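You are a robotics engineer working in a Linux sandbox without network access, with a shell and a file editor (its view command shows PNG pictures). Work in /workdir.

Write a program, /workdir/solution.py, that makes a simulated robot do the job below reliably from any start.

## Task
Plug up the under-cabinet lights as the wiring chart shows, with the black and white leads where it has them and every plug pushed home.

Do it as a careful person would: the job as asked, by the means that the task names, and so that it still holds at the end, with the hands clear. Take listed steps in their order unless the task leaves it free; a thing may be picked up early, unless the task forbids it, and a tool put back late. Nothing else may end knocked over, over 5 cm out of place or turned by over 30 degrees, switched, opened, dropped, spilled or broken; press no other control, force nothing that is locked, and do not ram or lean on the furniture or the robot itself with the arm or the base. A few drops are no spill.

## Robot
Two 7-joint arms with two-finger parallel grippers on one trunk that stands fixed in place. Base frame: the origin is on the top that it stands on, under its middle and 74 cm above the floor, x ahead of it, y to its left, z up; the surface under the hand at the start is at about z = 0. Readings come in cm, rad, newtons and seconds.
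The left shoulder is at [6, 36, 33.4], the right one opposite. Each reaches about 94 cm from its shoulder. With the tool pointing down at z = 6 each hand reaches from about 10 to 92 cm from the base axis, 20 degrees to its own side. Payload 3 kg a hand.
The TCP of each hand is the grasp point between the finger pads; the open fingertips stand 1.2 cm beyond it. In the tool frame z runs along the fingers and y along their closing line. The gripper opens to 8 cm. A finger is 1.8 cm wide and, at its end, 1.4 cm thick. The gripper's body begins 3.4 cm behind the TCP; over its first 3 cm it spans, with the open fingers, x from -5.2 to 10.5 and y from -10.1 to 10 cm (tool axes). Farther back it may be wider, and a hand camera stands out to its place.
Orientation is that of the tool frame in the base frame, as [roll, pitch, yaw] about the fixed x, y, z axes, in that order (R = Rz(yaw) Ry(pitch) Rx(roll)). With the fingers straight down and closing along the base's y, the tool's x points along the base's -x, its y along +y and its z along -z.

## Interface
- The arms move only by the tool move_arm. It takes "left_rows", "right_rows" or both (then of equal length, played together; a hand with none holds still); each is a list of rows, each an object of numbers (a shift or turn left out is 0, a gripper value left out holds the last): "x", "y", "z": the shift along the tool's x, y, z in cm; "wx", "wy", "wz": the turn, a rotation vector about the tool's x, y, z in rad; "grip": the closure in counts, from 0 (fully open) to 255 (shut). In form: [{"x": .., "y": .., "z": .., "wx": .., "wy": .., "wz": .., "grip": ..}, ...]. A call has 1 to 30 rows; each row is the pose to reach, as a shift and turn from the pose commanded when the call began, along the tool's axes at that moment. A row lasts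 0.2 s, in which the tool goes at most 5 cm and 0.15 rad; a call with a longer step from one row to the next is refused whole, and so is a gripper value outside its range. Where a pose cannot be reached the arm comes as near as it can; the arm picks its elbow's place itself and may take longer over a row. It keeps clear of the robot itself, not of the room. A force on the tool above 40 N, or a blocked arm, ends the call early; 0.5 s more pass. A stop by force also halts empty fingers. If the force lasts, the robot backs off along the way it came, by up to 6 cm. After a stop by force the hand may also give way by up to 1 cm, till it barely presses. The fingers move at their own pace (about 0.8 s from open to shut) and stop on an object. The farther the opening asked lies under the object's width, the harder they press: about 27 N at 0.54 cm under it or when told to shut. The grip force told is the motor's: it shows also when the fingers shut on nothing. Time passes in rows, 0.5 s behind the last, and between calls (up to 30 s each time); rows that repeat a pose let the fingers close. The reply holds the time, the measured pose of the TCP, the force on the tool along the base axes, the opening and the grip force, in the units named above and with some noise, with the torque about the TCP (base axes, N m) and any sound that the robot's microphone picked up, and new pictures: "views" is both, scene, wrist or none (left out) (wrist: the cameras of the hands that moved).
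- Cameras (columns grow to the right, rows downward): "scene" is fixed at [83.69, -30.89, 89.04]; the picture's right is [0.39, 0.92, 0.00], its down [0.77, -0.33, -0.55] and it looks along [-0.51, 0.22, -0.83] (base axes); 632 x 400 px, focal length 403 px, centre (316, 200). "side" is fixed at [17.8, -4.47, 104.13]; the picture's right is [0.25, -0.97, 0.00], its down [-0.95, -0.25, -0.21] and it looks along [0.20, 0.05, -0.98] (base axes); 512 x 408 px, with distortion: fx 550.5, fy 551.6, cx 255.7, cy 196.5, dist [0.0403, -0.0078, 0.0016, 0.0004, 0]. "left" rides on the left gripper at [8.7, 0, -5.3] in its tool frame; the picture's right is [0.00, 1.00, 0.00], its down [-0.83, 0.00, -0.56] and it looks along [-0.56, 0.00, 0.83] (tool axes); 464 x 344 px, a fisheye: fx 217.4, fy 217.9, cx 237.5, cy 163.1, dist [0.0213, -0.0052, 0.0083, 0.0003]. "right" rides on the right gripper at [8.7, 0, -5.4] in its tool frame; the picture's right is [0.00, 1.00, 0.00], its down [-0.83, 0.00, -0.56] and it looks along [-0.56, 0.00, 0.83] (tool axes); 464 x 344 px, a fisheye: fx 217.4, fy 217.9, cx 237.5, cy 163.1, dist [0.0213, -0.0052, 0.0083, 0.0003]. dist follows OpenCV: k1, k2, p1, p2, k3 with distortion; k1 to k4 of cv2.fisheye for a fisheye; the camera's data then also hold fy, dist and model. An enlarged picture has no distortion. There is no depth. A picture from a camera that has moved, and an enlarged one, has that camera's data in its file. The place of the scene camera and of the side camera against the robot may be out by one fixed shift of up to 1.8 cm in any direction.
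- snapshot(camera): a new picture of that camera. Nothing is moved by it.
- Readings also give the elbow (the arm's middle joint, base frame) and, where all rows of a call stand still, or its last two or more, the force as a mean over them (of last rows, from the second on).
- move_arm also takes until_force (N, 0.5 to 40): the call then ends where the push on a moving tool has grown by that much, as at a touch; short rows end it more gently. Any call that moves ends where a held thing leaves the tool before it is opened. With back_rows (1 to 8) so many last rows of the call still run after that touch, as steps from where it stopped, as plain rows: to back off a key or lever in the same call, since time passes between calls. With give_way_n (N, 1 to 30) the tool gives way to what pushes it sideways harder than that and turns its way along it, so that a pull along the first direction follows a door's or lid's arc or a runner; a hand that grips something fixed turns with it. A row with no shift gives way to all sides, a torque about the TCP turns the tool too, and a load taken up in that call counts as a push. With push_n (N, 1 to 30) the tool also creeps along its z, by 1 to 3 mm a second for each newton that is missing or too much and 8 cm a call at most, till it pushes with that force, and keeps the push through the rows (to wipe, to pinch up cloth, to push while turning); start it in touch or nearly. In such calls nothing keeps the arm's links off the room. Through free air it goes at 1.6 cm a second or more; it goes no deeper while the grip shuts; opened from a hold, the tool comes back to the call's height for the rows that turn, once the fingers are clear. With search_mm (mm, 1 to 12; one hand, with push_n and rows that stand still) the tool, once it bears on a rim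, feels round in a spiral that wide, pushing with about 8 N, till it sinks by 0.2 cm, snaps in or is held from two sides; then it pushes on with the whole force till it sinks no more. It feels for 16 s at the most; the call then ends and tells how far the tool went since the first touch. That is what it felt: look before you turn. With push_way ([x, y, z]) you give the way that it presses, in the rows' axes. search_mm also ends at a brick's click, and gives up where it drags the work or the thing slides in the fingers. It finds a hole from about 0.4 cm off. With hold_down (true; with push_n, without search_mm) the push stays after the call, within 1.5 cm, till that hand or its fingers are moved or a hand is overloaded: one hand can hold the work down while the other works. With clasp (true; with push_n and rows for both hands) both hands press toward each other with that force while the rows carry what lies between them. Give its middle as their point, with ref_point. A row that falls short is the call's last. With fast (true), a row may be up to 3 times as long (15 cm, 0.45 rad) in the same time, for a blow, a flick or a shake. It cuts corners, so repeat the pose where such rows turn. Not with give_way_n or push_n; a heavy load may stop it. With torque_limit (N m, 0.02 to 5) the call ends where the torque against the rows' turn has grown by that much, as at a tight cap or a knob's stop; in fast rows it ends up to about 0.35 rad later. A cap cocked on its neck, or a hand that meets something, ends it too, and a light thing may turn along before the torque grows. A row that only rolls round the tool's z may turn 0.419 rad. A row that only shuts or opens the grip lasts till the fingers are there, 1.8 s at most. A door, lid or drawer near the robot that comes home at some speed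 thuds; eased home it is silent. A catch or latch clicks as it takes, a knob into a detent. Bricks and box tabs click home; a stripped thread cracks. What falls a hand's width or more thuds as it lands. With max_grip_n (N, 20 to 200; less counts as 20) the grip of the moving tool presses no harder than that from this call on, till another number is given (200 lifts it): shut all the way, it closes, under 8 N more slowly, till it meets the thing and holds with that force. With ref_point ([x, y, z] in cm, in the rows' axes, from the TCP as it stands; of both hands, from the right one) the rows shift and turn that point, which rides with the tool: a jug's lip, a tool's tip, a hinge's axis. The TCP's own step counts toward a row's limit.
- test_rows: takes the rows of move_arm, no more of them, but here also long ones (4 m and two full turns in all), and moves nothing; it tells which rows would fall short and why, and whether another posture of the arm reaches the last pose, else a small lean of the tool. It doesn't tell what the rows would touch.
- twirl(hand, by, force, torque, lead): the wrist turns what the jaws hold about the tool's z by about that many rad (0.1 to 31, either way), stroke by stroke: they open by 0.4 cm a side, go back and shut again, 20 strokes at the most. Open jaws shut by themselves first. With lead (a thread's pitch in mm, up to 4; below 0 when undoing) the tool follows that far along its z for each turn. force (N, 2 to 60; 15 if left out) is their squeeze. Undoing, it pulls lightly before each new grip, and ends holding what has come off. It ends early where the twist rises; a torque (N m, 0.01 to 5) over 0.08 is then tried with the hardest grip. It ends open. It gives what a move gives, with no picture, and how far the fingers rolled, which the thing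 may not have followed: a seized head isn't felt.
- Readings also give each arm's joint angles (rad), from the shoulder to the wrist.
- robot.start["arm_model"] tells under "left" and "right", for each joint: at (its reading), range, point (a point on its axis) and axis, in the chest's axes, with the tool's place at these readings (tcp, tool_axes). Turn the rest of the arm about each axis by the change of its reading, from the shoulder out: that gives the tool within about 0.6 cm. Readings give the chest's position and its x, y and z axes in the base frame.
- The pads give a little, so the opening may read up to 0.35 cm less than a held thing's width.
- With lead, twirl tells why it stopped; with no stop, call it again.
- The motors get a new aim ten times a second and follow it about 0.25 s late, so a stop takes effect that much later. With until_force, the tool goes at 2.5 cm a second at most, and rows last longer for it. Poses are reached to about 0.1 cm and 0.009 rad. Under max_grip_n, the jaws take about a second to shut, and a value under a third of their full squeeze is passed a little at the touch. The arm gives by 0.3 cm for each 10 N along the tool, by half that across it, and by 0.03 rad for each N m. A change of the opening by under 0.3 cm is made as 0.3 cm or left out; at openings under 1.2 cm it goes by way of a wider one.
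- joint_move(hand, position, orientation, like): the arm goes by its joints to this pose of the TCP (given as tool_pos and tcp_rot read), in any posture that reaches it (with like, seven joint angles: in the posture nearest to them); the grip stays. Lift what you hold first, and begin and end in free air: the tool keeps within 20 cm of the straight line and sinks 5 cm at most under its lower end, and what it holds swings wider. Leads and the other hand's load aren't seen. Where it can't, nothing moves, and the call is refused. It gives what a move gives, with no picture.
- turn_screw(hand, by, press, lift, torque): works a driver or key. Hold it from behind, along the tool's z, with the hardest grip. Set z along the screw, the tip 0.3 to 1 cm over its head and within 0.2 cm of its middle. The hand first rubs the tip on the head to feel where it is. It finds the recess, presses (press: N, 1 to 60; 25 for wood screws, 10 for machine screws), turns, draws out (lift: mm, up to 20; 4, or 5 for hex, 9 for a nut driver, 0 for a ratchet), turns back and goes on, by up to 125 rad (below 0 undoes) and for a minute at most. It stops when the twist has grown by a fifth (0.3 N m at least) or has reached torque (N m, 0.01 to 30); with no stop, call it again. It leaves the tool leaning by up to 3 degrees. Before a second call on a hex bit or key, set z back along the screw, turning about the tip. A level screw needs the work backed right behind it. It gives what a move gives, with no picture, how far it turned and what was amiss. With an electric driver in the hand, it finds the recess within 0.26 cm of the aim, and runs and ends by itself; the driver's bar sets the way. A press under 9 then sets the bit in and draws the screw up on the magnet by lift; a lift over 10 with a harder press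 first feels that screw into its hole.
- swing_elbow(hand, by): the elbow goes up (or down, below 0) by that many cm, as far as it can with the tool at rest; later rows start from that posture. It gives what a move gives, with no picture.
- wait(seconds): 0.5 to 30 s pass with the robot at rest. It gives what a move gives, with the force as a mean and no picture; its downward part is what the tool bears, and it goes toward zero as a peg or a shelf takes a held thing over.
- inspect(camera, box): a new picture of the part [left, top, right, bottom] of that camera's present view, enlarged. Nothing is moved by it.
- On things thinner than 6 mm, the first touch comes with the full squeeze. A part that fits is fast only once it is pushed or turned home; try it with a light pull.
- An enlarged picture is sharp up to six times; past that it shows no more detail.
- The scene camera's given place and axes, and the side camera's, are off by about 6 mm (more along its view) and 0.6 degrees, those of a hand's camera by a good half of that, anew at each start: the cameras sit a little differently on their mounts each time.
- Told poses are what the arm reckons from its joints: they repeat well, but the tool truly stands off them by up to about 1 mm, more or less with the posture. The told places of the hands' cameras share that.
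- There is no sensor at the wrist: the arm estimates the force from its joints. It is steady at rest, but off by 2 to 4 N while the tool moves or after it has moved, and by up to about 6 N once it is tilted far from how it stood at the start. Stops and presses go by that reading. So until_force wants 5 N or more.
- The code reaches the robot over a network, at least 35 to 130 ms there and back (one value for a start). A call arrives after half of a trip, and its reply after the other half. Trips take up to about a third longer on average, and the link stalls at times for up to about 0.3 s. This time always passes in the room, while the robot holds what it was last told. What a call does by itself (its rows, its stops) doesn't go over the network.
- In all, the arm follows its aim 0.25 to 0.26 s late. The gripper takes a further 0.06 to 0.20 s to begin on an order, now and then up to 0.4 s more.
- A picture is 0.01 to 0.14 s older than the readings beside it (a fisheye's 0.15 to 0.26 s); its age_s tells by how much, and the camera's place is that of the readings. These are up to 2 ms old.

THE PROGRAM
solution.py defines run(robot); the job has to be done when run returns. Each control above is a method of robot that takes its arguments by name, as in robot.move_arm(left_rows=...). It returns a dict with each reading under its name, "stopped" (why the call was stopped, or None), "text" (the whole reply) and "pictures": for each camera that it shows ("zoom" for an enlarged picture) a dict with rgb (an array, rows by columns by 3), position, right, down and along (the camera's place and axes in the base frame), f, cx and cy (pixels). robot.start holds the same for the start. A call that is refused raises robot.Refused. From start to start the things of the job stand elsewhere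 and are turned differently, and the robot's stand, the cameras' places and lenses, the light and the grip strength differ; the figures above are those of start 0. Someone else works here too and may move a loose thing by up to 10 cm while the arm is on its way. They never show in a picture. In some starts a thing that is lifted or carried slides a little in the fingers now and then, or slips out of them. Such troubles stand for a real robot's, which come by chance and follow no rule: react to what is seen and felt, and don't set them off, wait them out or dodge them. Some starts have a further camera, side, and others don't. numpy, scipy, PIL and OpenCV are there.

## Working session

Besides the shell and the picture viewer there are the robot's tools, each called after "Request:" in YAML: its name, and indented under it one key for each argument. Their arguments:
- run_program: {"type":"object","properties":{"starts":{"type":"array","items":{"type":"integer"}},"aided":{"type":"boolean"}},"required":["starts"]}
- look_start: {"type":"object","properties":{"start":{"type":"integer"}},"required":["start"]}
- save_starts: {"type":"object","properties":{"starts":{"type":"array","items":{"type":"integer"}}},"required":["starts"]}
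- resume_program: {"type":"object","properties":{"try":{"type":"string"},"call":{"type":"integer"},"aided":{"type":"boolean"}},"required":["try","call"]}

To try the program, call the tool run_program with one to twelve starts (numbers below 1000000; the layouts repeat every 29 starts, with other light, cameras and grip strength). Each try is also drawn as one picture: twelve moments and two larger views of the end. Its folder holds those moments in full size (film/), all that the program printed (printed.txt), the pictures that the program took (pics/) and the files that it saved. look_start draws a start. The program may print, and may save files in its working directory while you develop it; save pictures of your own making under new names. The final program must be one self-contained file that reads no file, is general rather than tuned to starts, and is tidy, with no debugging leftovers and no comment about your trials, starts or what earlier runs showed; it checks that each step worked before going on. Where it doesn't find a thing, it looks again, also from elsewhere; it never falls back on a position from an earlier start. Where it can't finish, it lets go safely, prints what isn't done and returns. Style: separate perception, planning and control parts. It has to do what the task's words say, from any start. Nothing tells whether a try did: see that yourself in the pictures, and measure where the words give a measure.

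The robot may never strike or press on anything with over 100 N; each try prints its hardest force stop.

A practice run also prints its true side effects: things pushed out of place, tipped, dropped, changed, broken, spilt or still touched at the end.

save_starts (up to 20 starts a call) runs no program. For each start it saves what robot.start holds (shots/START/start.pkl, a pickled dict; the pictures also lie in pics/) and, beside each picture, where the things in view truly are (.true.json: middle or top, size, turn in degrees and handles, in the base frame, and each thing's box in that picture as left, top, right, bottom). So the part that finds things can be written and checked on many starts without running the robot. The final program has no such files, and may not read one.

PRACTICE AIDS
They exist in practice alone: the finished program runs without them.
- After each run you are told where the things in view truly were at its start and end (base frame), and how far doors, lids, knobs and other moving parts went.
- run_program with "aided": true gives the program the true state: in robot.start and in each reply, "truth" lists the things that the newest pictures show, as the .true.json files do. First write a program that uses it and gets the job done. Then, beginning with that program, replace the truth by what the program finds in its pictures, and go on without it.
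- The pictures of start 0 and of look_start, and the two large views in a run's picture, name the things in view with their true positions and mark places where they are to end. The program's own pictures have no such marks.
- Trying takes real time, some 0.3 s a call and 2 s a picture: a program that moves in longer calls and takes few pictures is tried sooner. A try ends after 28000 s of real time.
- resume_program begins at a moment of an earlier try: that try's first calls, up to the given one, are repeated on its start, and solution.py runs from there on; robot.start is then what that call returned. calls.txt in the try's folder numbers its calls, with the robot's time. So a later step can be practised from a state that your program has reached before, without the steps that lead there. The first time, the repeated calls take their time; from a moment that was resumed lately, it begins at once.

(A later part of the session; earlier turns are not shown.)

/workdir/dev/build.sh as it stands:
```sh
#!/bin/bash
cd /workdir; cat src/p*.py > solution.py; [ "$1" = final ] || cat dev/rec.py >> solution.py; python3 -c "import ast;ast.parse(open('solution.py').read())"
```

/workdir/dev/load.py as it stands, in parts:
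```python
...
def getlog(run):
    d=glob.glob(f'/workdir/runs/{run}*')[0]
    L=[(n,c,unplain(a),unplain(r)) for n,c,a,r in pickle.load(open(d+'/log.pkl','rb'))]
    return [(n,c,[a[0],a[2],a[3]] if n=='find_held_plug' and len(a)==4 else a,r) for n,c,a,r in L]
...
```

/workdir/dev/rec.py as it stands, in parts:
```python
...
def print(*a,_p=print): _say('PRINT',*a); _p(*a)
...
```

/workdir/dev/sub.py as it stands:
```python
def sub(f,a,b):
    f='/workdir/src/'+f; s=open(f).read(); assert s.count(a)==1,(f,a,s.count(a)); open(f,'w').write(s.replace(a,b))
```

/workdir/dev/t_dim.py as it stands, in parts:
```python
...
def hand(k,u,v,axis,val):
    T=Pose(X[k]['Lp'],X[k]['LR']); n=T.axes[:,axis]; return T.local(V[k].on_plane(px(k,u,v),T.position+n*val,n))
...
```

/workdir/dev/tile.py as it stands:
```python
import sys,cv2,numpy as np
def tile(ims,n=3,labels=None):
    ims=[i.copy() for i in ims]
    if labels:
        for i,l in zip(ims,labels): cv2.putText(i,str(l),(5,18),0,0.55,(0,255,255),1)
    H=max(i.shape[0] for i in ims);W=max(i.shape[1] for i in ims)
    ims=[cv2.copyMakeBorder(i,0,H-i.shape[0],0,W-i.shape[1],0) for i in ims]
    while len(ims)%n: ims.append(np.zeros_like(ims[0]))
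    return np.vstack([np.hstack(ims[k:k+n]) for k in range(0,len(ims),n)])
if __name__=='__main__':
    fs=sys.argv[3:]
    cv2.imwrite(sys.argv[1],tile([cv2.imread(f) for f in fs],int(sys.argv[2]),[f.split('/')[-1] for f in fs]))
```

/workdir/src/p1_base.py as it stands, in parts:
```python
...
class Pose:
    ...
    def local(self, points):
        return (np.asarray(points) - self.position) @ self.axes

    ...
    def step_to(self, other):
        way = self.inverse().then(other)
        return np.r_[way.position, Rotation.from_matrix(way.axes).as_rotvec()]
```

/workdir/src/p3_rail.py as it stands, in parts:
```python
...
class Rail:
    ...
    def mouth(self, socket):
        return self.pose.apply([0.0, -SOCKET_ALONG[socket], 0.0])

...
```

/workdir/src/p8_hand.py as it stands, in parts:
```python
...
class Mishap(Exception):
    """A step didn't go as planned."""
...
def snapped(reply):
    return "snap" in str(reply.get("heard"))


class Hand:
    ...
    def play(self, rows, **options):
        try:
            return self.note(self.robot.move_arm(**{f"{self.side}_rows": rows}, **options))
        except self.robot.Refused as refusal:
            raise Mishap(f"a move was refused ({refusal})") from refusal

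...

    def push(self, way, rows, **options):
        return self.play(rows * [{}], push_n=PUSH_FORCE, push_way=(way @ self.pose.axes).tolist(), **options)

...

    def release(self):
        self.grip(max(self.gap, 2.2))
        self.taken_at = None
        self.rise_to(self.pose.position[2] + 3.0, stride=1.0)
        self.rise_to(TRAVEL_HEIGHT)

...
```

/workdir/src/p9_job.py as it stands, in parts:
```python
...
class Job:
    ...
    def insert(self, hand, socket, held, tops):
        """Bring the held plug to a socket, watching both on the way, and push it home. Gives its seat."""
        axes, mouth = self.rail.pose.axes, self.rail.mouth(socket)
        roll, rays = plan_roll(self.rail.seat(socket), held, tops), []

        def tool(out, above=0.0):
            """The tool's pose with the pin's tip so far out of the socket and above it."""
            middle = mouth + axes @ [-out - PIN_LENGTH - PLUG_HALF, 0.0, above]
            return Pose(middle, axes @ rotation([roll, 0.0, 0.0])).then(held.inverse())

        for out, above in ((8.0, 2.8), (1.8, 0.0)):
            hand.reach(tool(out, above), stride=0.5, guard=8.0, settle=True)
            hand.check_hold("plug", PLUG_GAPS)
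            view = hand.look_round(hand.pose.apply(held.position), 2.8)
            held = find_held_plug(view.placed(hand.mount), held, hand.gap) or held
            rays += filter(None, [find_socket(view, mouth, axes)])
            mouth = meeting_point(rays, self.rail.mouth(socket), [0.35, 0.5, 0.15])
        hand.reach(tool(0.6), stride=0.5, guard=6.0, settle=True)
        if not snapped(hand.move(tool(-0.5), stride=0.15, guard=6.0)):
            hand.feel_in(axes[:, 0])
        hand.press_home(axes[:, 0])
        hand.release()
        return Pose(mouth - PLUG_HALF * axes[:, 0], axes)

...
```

View /workdir/runs/034_start170/side.png

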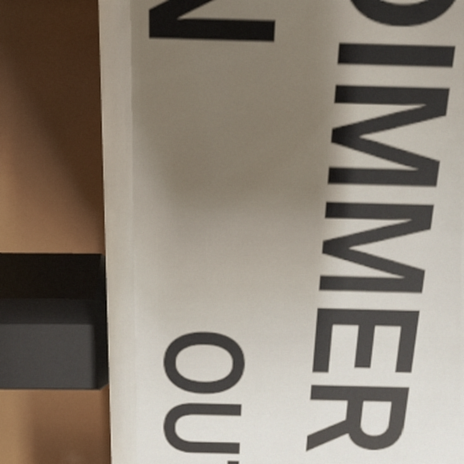

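```bash
cd /workdir
cat > solution.py <<'E'
import numpy as np
np.set_printoptions(suppress=True)
def run(robot):
    s=[k for k in('left','right') if robot.start[k+'_finger_gap']<1.7][0]
    def show(tag,r):
        z=robot.inspect(camera=s,box=[150,110,330,290])
        y=r[s+'_tool_pos'][1]
        t=[x for x in z['truth'] if 'plug' in x['name'] and abs(x['centre'][1]-y)<1 and x['centre'][2]>2]
        print(tag,r['time'],r[s+'_tool_pos'],np.degrees(r[s+'_tcp_rot']).round(1),r[s+'_contact_force'],r[s+'_moment'],r.get('heard') or '',[(x['centre'],x['yaw'],x['tilt']) for x in t],(r.get('stopped') or '')[:60])
    mv=lambda rows,**k: robot.move_arm(**{s+'_rows':rows},**k)
    show('start',robot.start)
    show('give',mv([{}]*12,push_n=30,push_way=[-1,0,0],give_way_n=4))
    show('give',mv([{}]*12,push_n=30,push_way=[-1,0,0],give_way_n=4))
    show('ease',mv([{}]*8,push_n=4,push_way=[-1,0,0],give_way_n=4))
    show('open',mv([{'grip':185},{}]))
    show('up',mv([{'z':-1},{'z':-2},{'z':-3}]))
E
```

```text
(no output)
```

Request:
resume_program:
  try: "runs/033_start170"
  call: 62
  aided: true

```text
start 170: the program ran to its end; ended at 133 s after 11 calls; force stops 0; side effects: none; picture: runs/035_start170/film.png
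truly, at the start (base frame, cm): black lead middle [23.0, 55.3, 0.3]; black plug middle [34.2, 52.3, 0.7], turned -123.0 degrees; black plug middle [30.5, 46.4, 0.7], turned -123.0 degrees; black lead middle [28.4, 37.0, 0.3]; black plug middle [39.9, 38.8, 0.7], turned -98.0 degrees; black plug middle [38.9, 31.9, 0.7], turned -98.0 degrees; white lead middle [32.2, 24.6, 0.3]; white plug middle [43.7, 26.4, 0.7], turned -98.0 degrees; white plug middle [42.7, 19.5, 0.7], turned -98.0 degrees; white lead middle [28.5, 13.6, 0.3]; white plug middle [39.9, 11.3, 0.7], turned -119.0 degrees; white plug middle [36.5, 5.2, 0.7], turned -119.0 degrees; white lead middle [21.1, 0.4, 0.3]; white plug middle [32.5, -2.0, 0.7], turned -120.0 degrees; white plug middle [29.0, -8.1, 0.7], turned -120.0 degrees; white lead middle [20.9, -15.8, 0.3]
truly, at the end (base frame, cm): black lead middle [23.0, 55.3, 0.3]; black plug middle [34.2, 52.3, 0.7], turned -123.0 degrees; black plug middle [30.5, 46.4, 0.7], turned -123.0 degrees; black lead middle [33.0, 38.2, 1.0]; black plug middle [47.0, 38.0, 3.5], turned -89.0 degrees; black plug middle [38.9, 31.9, 0.7], turned -98.0 degrees; white lead middle [34.6, 21.4, 1.0]; white plug middle [43.7, 26.4, 0.7], turned -98.0 degrees; white plug middle [47.1, 16.9, 3.5], turned -90.0 degrees; white lead middle [28.5, 13.6, 0.3]; white plug middle [39.9, 11.3, 0.7], turned -119.0 degrees; white plug middle [36.5, 5.2, 0.7], turned -119.0 degrees; white lead middle [21.1, 0.4, 0.3]; white plug middle [32.5, -2.0, 0.7], turned -120.0 degrees; white plug middle [29.0, -8.1, 0.7], turned -120.0 degrees; white lead middle [20.9, -15.8, 0.3]
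start 122.0 [46.74, 37.95, 4.33] [ 179.4   -0.3 -177.8] [-1.2, -1.2, -0.4] [0.18, 0.08, 0.01] snap [([47.0, 38.0, 3.5], -88.0, 90)] stopped in row 2 (left hand): it sank and bears again, or is
give 125.0 [46.91, 37.98, 4.29] [ 179.4   -1.8 -178.1] [-27.9, -2.1, 2.0] [0.08, 0.25, -0.02]  [([47.0, 38.0, 3.5], -89.0, 90)] 
give 128.0 [47.04, 37.98, 4.29] [ 179.4   -1.8 -178.1] [-31.0, -2.0, 3.7] [0.1, 0.26, -0.09]  [([47.0, 38.0, 3.5], -89.0, 90)] 
ease 130.1 [47.02, 37.98, 4.28] [ 179.4   -0.8 -178. ] [-3.4, -1.0, -4.7] [0.12, 0.27, -0.1]  [([47.0, 38.0, 3.5], -89.0, 91)] 
open 132.2 [47.02, 37.98, 4.27] [ 179.4   -0.8 -178. ] [-0.4, -1.6, 0.0] [0.11, 0.03, -0.02]  [([47.0, 38.0, 3.5], -89.0, 91)] 
up 133.3 [47.17, 37.99, 7.42] [ 179.4   -0.1 -178. ] [0.9, -0.8, 0.3] [0.08, 0.2, -0.13]  [([47.0, 38.0, 3.5], -89.0, 91)]
```

Request:
resume_program:
  try: "runs/033_start141"
  call: 61
  aided: true

```text
start 141: the program ran to its end; ended at 138 s after 11 calls; force stops 0; side effects: none; picture: runs/036_start141/film.png
truly, at the start (base frame, cm): black lead middle [23.0, 55.3, 0.3]; black plug middle [34.2, 52.3, 0.7], turned -123.0 degrees; black plug middle [30.5, 46.4, 0.7], turned -123.0 degrees; black lead middle [28.4, 37.0, 0.3]; black plug middle [39.9, 38.8, 0.7], turned -98.0 degrees; black plug middle [38.9, 31.9, 0.7], turned -98.0 degrees; white lead middle [32.2, 24.6, 0.3]; white plug middle [43.7, 26.4, 0.7], turned -98.0 degrees; white plug middle [42.7, 19.5, 0.7], turned -98.0 degrees; white lead middle [28.5, 13.6, 0.3]; white plug middle [39.9, 11.3, 0.7], turned -119.0 degrees; white plug middle [36.5, 5.2, 0.7], turned -119.0 degrees; white lead middle [21.1, 0.4, 0.3]; white plug middle [32.5, -2.0, 0.7], turned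 -120.0 degrees; white plug middle [29.0, -8.1, 0.7], turned -120.0 degrees; white lead middle [20.9, -15.8, 0.3]
truly, at the end (base frame, cm): black lead middle [23.0, 55.3, 0.3]; black plug middle [34.2, 52.3, 0.7], turned -123.0 degrees; black plug middle [30.5, 46.4, 0.7], turned -123.0 degrees; black lead middle [33.0, 38.4, 1.0]; black plug middle [47.0, 38.1, 3.5], turned -91.0 degrees; black plug middle [38.9, 31.9, 0.7], turned -98.0 degrees; white lead middle [34.6, 21.3, 1.0]; white plug middle [43.7, 26.4, 0.7], turned -98.0 degrees; white plug middle [47.1, 16.9, 3.5], turned -90.0 degrees; white lead middle [28.5, 13.6, 0.3]; white plug middle [39.9, 11.3, 0.7], turned -119.0 degrees; white plug middle [36.5, 5.2, 0.7], turned -119.0 degrees; white lead middle [21.1, 0.4, 0.3]; white plug middle [32.5, -2.0, 0.7], turned -120.0 degrees; white plug middle [29.0, -8.1, 0.7], turned -120.0 degrees; white lead middle [20.9, -15.8, 0.3]
start 126.9 [46.87, 38.08, 4.25] [179.5   1.1 178.5] [6.8, -1.0, -3.7] [-0.04, 0.13, 0.1] snap [([46.9, 38.1, 3.5], -92.0, 91)] stopped in row 2 (left hand): it sank and bears again, or is
give 129.9 [47.02, 38.07, 4.27] [179.6  -0.5 178.8] [-31.5, 0.0, 1.6] [-0.09, 0.19, 0.25]  [([47.0, 38.1, 3.5], -91.0, 90)] 
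give 133.0 [47.02, 38.07, 4.27] [179.6  -0.4 178.8] [-27.3, -0.4, -0.2] [-0.1, 0.22, 0.26]  [([47.1, 38.0, 3.5], -91.0, 90)] 
ease 135.2 [47.0, 38.07, 4.25] [179.5   0.2 178.6] [-2.8, -1.4, -3.7] [-0.13, 0.34, 0.16]  [([47.0, 38.1, 3.5], -91.0, 91)] 
open 136.9 [47.0, 38.07, 4.25] [179.6   0.2 178.6] [0.7, 0.0, -0.2] [-0.12, 0.13, 0.07]  [([47.0, 38.1, 3.5], -91.0, 91)] 
up 138.2 [47.17, 38.07, 7.45] [179.2   0.6 178.6] [0.3, 0.3, -0.8] [0.03, 0.09, -0.02]  [([47.0, 38.1, 3.5], -91.0, 91)]
```

```bash
cd /workdir && cat > solution.py <<'E'
import numpy as np
np.set_printoptions(suppress=True)
def run(robot):
    s=[k for k in('left','right') if robot.start[k+'_finger_gap']<1.7][0]
    def show(tag,r):
        z=robot.inspect(camera=s,box=[150,110,330,290])
        y=r[s+'_tool_pos'][1]
        t=[x for x in z['truth'] if 'plug' in x['name'] and abs(x['centre'][1]-y)<1 and x['centre'][2]>2]
        print(tag,r['time'],r[s+'_tool_pos'],np.degrees(r[s+'_tcp_rot']).round(1),r[s+'_contact_force'],r[s+'_moment'],r.get('heard') or '',[(x['centre'],x['yaw'],x['tilt']) for x in t],(r.get('stopped') or '')[:60])
    mv=lambda rows,**k: robot.move_arm(**{s+'_rows':rows},**k)
    show('start',robot.start)
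    from scipy.spatial.transform import Rotation as R
    now=R.from_euler('xyz',robot.start[s+'_tcp_rot']); want=R.from_euler('xyz',[180,1.5,180],degrees=True)
    w=(now.inv()*want).as_rotvec()
    row=dict(zip(('wx','wy','wz'),w.tolist()))
    show('square',mv([row]*10,push_n=30,push_way=[-1,0,0],ref_point=[-1.8,0,0.8]))
    show('ease',mv([{}]*8,push_n=4,push_way=[-1,0,0]))
    show('open',mv([{'grip':185},{}]))
    show('up',mv([{'z':-1},{'z':-2},{'z':-3}]))
E
```

```text
(no output)
```

Request:
resume_program:
  try: "runs/033_start170"
  call: 62
  aided: true

```text
start 170: the program ran to its end; ended at 130 s after 9 calls; force stops 0; side effects: none; picture: runs/037_start170/film.png
truly, at the start (base frame, cm): black lead middle [23.0, 55.3, 0.3]; black plug middle [34.2, 52.3, 0.7], turned -123.0 degrees; black plug middle [30.5, 46.4, 0.7], turned -123.0 degrees; black lead middle [28.4, 37.0, 0.3]; black plug middle [39.9, 38.8, 0.7], turned -98.0 degrees; black plug middle [38.9, 31.9, 0.7], turned -98.0 degrees; white lead middle [32.2, 24.6, 0.3]; white plug middle [43.7, 26.4, 0.7], turned -98.0 degrees; white plug middle [42.7, 19.5, 0.7], turned -98.0 degrees; white lead middle [28.5, 13.6, 0.3]; white plug middle [39.9, 11.3, 0.7], turned -119.0 degrees; white plug middle [36.5, 5.2, 0.7], turned -119.0 degrees; white lead middle [21.1, 0.4, 0.3]; white plug middle [32.5, -2.0, 0.7], turned -120.0 degrees; white plug middle [29.0, -8.1, 0.7], turned -120.0 degrees; white lead middle [20.9, -15.8, 0.3]
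truly, at the end (base frame, cm): black lead middle [23.0, 55.3, 0.3]; black plug middle [34.2, 52.3, 0.7], turned -123.0 degrees; black plug middle [30.5, 46.4, 0.7], turned -123.0 degrees; black lead middle [33.0, 38.3, 1.0]; black plug middle [47.0, 38.0, 3.5], turned -90.0 degrees; black plug middle [38.9, 31.9, 0.7], turned -98.0 degrees; white lead middle [34.6, 21.4, 1.0]; white plug middle [43.7, 26.4, 0.7], turned -98.0 degrees; white plug middle [47.1, 16.9, 3.5], turned -90.0 degrees; white lead middle [28.5, 13.6, 0.3]; white plug middle [39.9, 11.3, 0.7], turned -119.0 degrees; white plug middle [36.5, 5.2, 0.7], turned -119.0 degrees; white lead middle [21.1, 0.4, 0.3]; white plug middle [32.5, -2.0, 0.7], turned -120.0 degrees; white plug middle [29.0, -8.1, 0.7], turned -120.0 degrees; white lead middle [20.9, -15.8, 0.3]
start 122.0 [46.74, 37.95, 4.33] [ 179.4   -0.3 -177.8] [-1.2, -1.2, -0.4] [0.18, 0.08, 0.01] snap [([47.0, 38.0, 3.5], -88.0, 90)] stopped in row 2 (left hand): it sank and bears again, or is
square 124.8 [46.92, 38.03, 4.25] [-179.8    0.2 -180. ] [-29.8, -1.3, 9.7] [0.05, 0.19, 0.09]  [([47.1, 38.0, 3.5], -90.0, 91)] 
ease 127.0 [46.9, 38.04, 4.23] [-179.8    1.1  179.9] [-4.8, -1.9, -1.4] [0.15, 0.15, 0.0]  [([47.0, 38.0, 3.5], -90.0, 91)] 
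open 128.6 [46.9, 38.04, 4.22] [-179.8    1.2  179.9] [-0.7, -1.7, -0.1] [0.15, 0.05, -0.03]  [([47.0, 38.0, 3.5], -90.0, 91)] 
up 129.8 [46.88, 38.05, 7.22] [179.8   1.5 179.9] [0.6, 0.6, 1.4] [-0.29, 0.14, -0.15]  [([47.0, 38.0, 3.5], -90.0, 91)]
```

Request:
resume_program:
  try: "runs/033_start141"
  call: 61
  aided: true

```text
start 141: the program ran to its end; ended at 135 s after 9 calls; force stops 0; side effects: none; picture: runs/038_start141/film.png
truly, at the start (base frame, cm): black lead middle [23.0, 55.3, 0.3]; black plug middle [34.2, 52.3, 0.7], turned -123.0 degrees; black plug middle [30.5, 46.4, 0.7], turned -123.0 degrees; black lead middle [28.4, 37.0, 0.3]; black plug middle [39.9, 38.8, 0.7], turned -98.0 degrees; black plug middle [38.9, 31.9, 0.7], turned -98.0 degrees; white lead middle [32.2, 24.6, 0.3]; white plug middle [43.7, 26.4, 0.7], turned -98.0 degrees; white plug middle [42.7, 19.5, 0.7], turned -98.0 degrees; white lead middle [28.5, 13.6, 0.3]; white plug middle [39.9, 11.3, 0.7], turned -119.0 degrees; white plug middle [36.5, 5.2, 0.7], turned -119.0 degrees; white lead middle [21.1, 0.4, 0.3]; white plug middle [32.5, -2.0, 0.7], turned -120.0 degrees; white plug middle [29.0, -8.1, 0.7], turned -120.0 degrees; white lead middle [20.9, -15.8, 0.3]
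truly, at the end (base frame, cm): black lead middle [23.0, 55.3, 0.3]; black plug middle [34.2, 52.3, 0.7], turned -123.0 degrees; black plug middle [30.5, 46.4, 0.7], turned -123.0 degrees; black lead middle [33.0, 38.3, 1.0]; black plug middle [47.0, 38.0, 3.5], turned -90.0 degrees; black plug middle [38.9, 31.9, 0.7], turned -98.0 degrees; white lead middle [34.6, 21.3, 1.0]; white plug middle [43.7, 26.4, 0.7], turned -98.0 degrees; white plug middle [47.1, 16.9, 3.5], turned -90.0 degrees; white lead middle [28.5, 13.6, 0.3]; white plug middle [39.9, 11.3, 0.7], turned -119.0 degrees; white plug middle [36.5, 5.2, 0.7], turned -119.0 degrees; white lead middle [21.1, 0.4, 0.3]; white plug middle [32.5, -2.0, 0.7], turned -120.0 degrees; white plug middle [29.0, -8.1, 0.7], turned -120.0 degrees; white lead middle [20.9, -15.8, 0.3]
start 126.9 [46.87, 38.08, 4.25] [179.5   1.1 178.5] [6.8, -1.0, -3.7] [-0.04, 0.13, 0.1] snap [([46.9, 38.1, 3.5], -92.0, 91)] stopped in row 2 (left hand): it sank and bears again, or is
square 129.7 [47.02, 38.04, 4.26] [ 180.    -0.1 -179.9] [-28.1, 0.0, 9.2] [-0.08, 0.28, 0.08]  [([47.1, 38.0, 3.5], -90.0, 90)] 
ease 131.9 [47.0, 38.04, 4.24] [-180.     0.8 -179.9] [-4.1, 0.3, 0.7] [-0.11, 0.22, 0.1]  [([47.0, 38.0, 3.5], -90.0, 91)] 
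open 133.6 [47.0, 38.04, 4.24] [-180.     0.8 -179.9] [0.6, -0.5, 0.0] [-0.11, 0.13, 0.1]  [([47.0, 38.0, 3.5], -90.0, 91)] 
up 134.8 [47.07, 38.11, 7.22] [-180.     0.8 -179.9] [0.5, -0.2, -0.5] [0.03, 0.01, 0.02]  [([47.0, 38.0, 3.5], -90.0, 91)]
```

Request:
resume_program:
  try: "runs/025_start135"
  call: 232
  aided: true

```text
start 135: the program ran to its end; ended at 539 s after 9 calls; force stops 0; side effects: none; picture: runs/039_start135/film.png
truly, at the start (base frame, cm): black lead middle [30.0, 52.3, 0.3]; black plug middle [41.6, 52.1, 0.7], turned -109.0 degrees; black plug middle [39.4, 45.4, 0.7], turned -109.0 degrees; black lead middle [33.0, 32.1, 0.3]; black plug middle [44.1, 35.6, 0.7], turned -90.0 degrees; black plug middle [44.0, 28.6, 0.7], turned -90.0 degrees; white lead middle [32.3, 22.1, 0.3]; white plug middle [43.8, 23.4, 0.7], turned -101.0 degrees; white plug middle [42.5, 16.5, 0.7], turned -101.0 degrees; white lead middle [26.9, 0.4, 0.3]; white plug middle [37.3, 5.9, 0.7], turned -70.0 degrees; white plug middle [38.1, -0.7, 0.7], turned -79.0 degrees; white lead middle [29.2, -10.2, 0.3]; white plug middle [40.0, -6.4, 0.7], turned -84.0 degrees; white plug middle [40.5, -13.4, 0.7], turned -89.0 degrees; white lead middle [19.4, -11.7, 0.3]
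truly, at the end (base frame, cm): black lead middle [36.2, 47.0, 1.8]; black plug middle [47.1, 51.5, 3.6], turned -90.0 degrees; black plug middle [47.1, 43.0, 3.5], turned -90.0 degrees; black lead middle [34.7, 34.2, 1.1]; black plug middle [47.1, 38.0, 3.6], turned -90.0 degrees; black plug middle [44.0, 28.6, 0.7], turned -90.0 degrees; white lead middle [34.6, 20.1, 1.0]; white plug middle [43.8, 23.4, 0.7], turned -101.0 degrees; white plug middle [47.1, 16.9, 3.5], turned -91.0 degrees; white lead middle [36.4, 5.4, 1.7]; white plug middle [47.1, 12.1, 3.5], turned -90.0 degrees; white plug middle [47.1, -1.0, 3.5], turned -90.0 degrees; white lead middle [36.7, -1.2, 1.8]; white plug middle [47.1, 7.3, 3.5], turned -90.0 degrees; white plug middle [47.1, -9.5, 3.6], turned -90.0 degrees; white lead middle [36.2, -22.9, 1.9]
start 531.4 [46.66, -17.48, 4.39] [-179.5    0.5 -180. ] [-2.5, -0.1, -1.9] [-0.15, -0.33, 0.24]  [] stopped in row 2 (right hand): it sank and bears again, or i
square 534.2 [46.8, -17.47, 4.36] [-179.6    0.8 -179.7] [-31.3, -0.3, 7.7] [-0.15, -0.35, 0.18]  [] 
ease 536.4 [46.79, -17.46, 4.34] [-179.9    1.5  180. ] [-4.4, -1.4, -1.0] [-0.16, -0.33, 0.22]  [] 
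open 537.6 [46.8, -17.46, 4.33] [-179.9    1.5  180. ] [-1.1, 0.0, -2.0] [-0.15, -0.23, 0.21]  [] 
up 538.9 [46.72, -17.51, 7.37] [-179.9    1.5  180. ] [0.5, 1.2, -1.5] [0.02, -0.16, 0.25]  []
```

```bash
cd /workdir && cat > /tmp/e.py <<'E'
exec(open('dev/sub.py').read())
s=open('src/p8_hand.py').read()
a=s.index('    def push(self, way, rows'); b=s.index('    def release(self)')
new='''    def push(self, way, force, rows, **options):
        return self.play(rows, push_n=force, push_way=(way @ self.pose.axes).tolist(), **options)

    def feel_in(self, way):
        """Push the held plug along a direction, feeling for the hole, till it snaps. It may bind on the way."""
        if not any(snapped(self.push(way, PUSH_FORCE, 2 * [{}], search_mm=6.0)) for _ in range(4)):
            raise Mishap("the plug didn't snap in")

    def press_home(self, way, mouth, square):
        """Press a plug to the bottom of its socket, which lies a little past the snap, and ease off.
        Meanwhile the hand turns about the socket's mouth to the axes of the pose `square`."""
        turn = dict(zip(("wx", "wy", "wz"), self.pose.step_to(square)[3:].tolist()))
        pressed = self.push(way, PUSH_FORCE, 12 * [turn], ref_point=self.pose.local(mouth).tolist())
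        self.push(way, 4.0, 8 * [{}])
        if not pressed["stopped"] and -way @ pressed[f"{self.side}_contact_force"] < 0.7 * PUSH_FORCE:
            raise Mishap("the plug didn't come to bear")

'''
open('src/p8_hand.py','w').write(s[:a]+new+s[b:])
sub('p9_job.py','''            hand.feel_in(axes[:, 0])
        hand.press_home(axes[:, 0])
''','''            hand.feel_in(axes[:, 0])
        hand.press_home(axes[:, 0], mouth, tool(0.0))
''')
sub('p9_job.py','''            hand.press_home(axes[:, 0])
''','''            hand.press_home(axes[:, 0], self.rail.mouth(socket), hand.pose)
''')
E
python3 /tmp/e.py && dev/build.sh && cp solution.py dev/sol_040.py && awk 'length>120' src/*.py
cat > dev/t_press.py <<'E'
exec(open('/workdir/dev/load.py').read())
W=[]
for run in sorted(d.split('/')[-1] for p in sys.argv[1:] for d in glob.glob(f'/workdir/runs/{p}*')):
    L=[x for x in getlog(run) if x[0]=='call']
    for i,(n,c,a,r) in enumerate(L):
        if 'ref_point' in a:
            s='left' if 'left_rows' in a else 'right'
            P=lambda j: np.array(L[j][3][s+'_tool_pos']); F=lambda j: np.array(L[j][3][s+'_contact_force'])
            w=np.r_[(P(i)-P(i-1))[0],F(i),(P(i+1)-P(i))[0],F(i+1),(P(i+3)-P(i+2))[:2]]
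            W.append(w)
            if w[0]>0.35 or w[1]>-25 or abs(w[4])>0.06 or abs(w[8])>0.3 or abs(w[9])>0.3 or r['stopped'] or L[i+1][3]['stopped']: print(run,c,P(i),w.round(2),r['stopped'])
W=np.array(W); print(len(W),W.mean(0).round(2),W.std(0).round(2))
E
```

```text
(no output)
```

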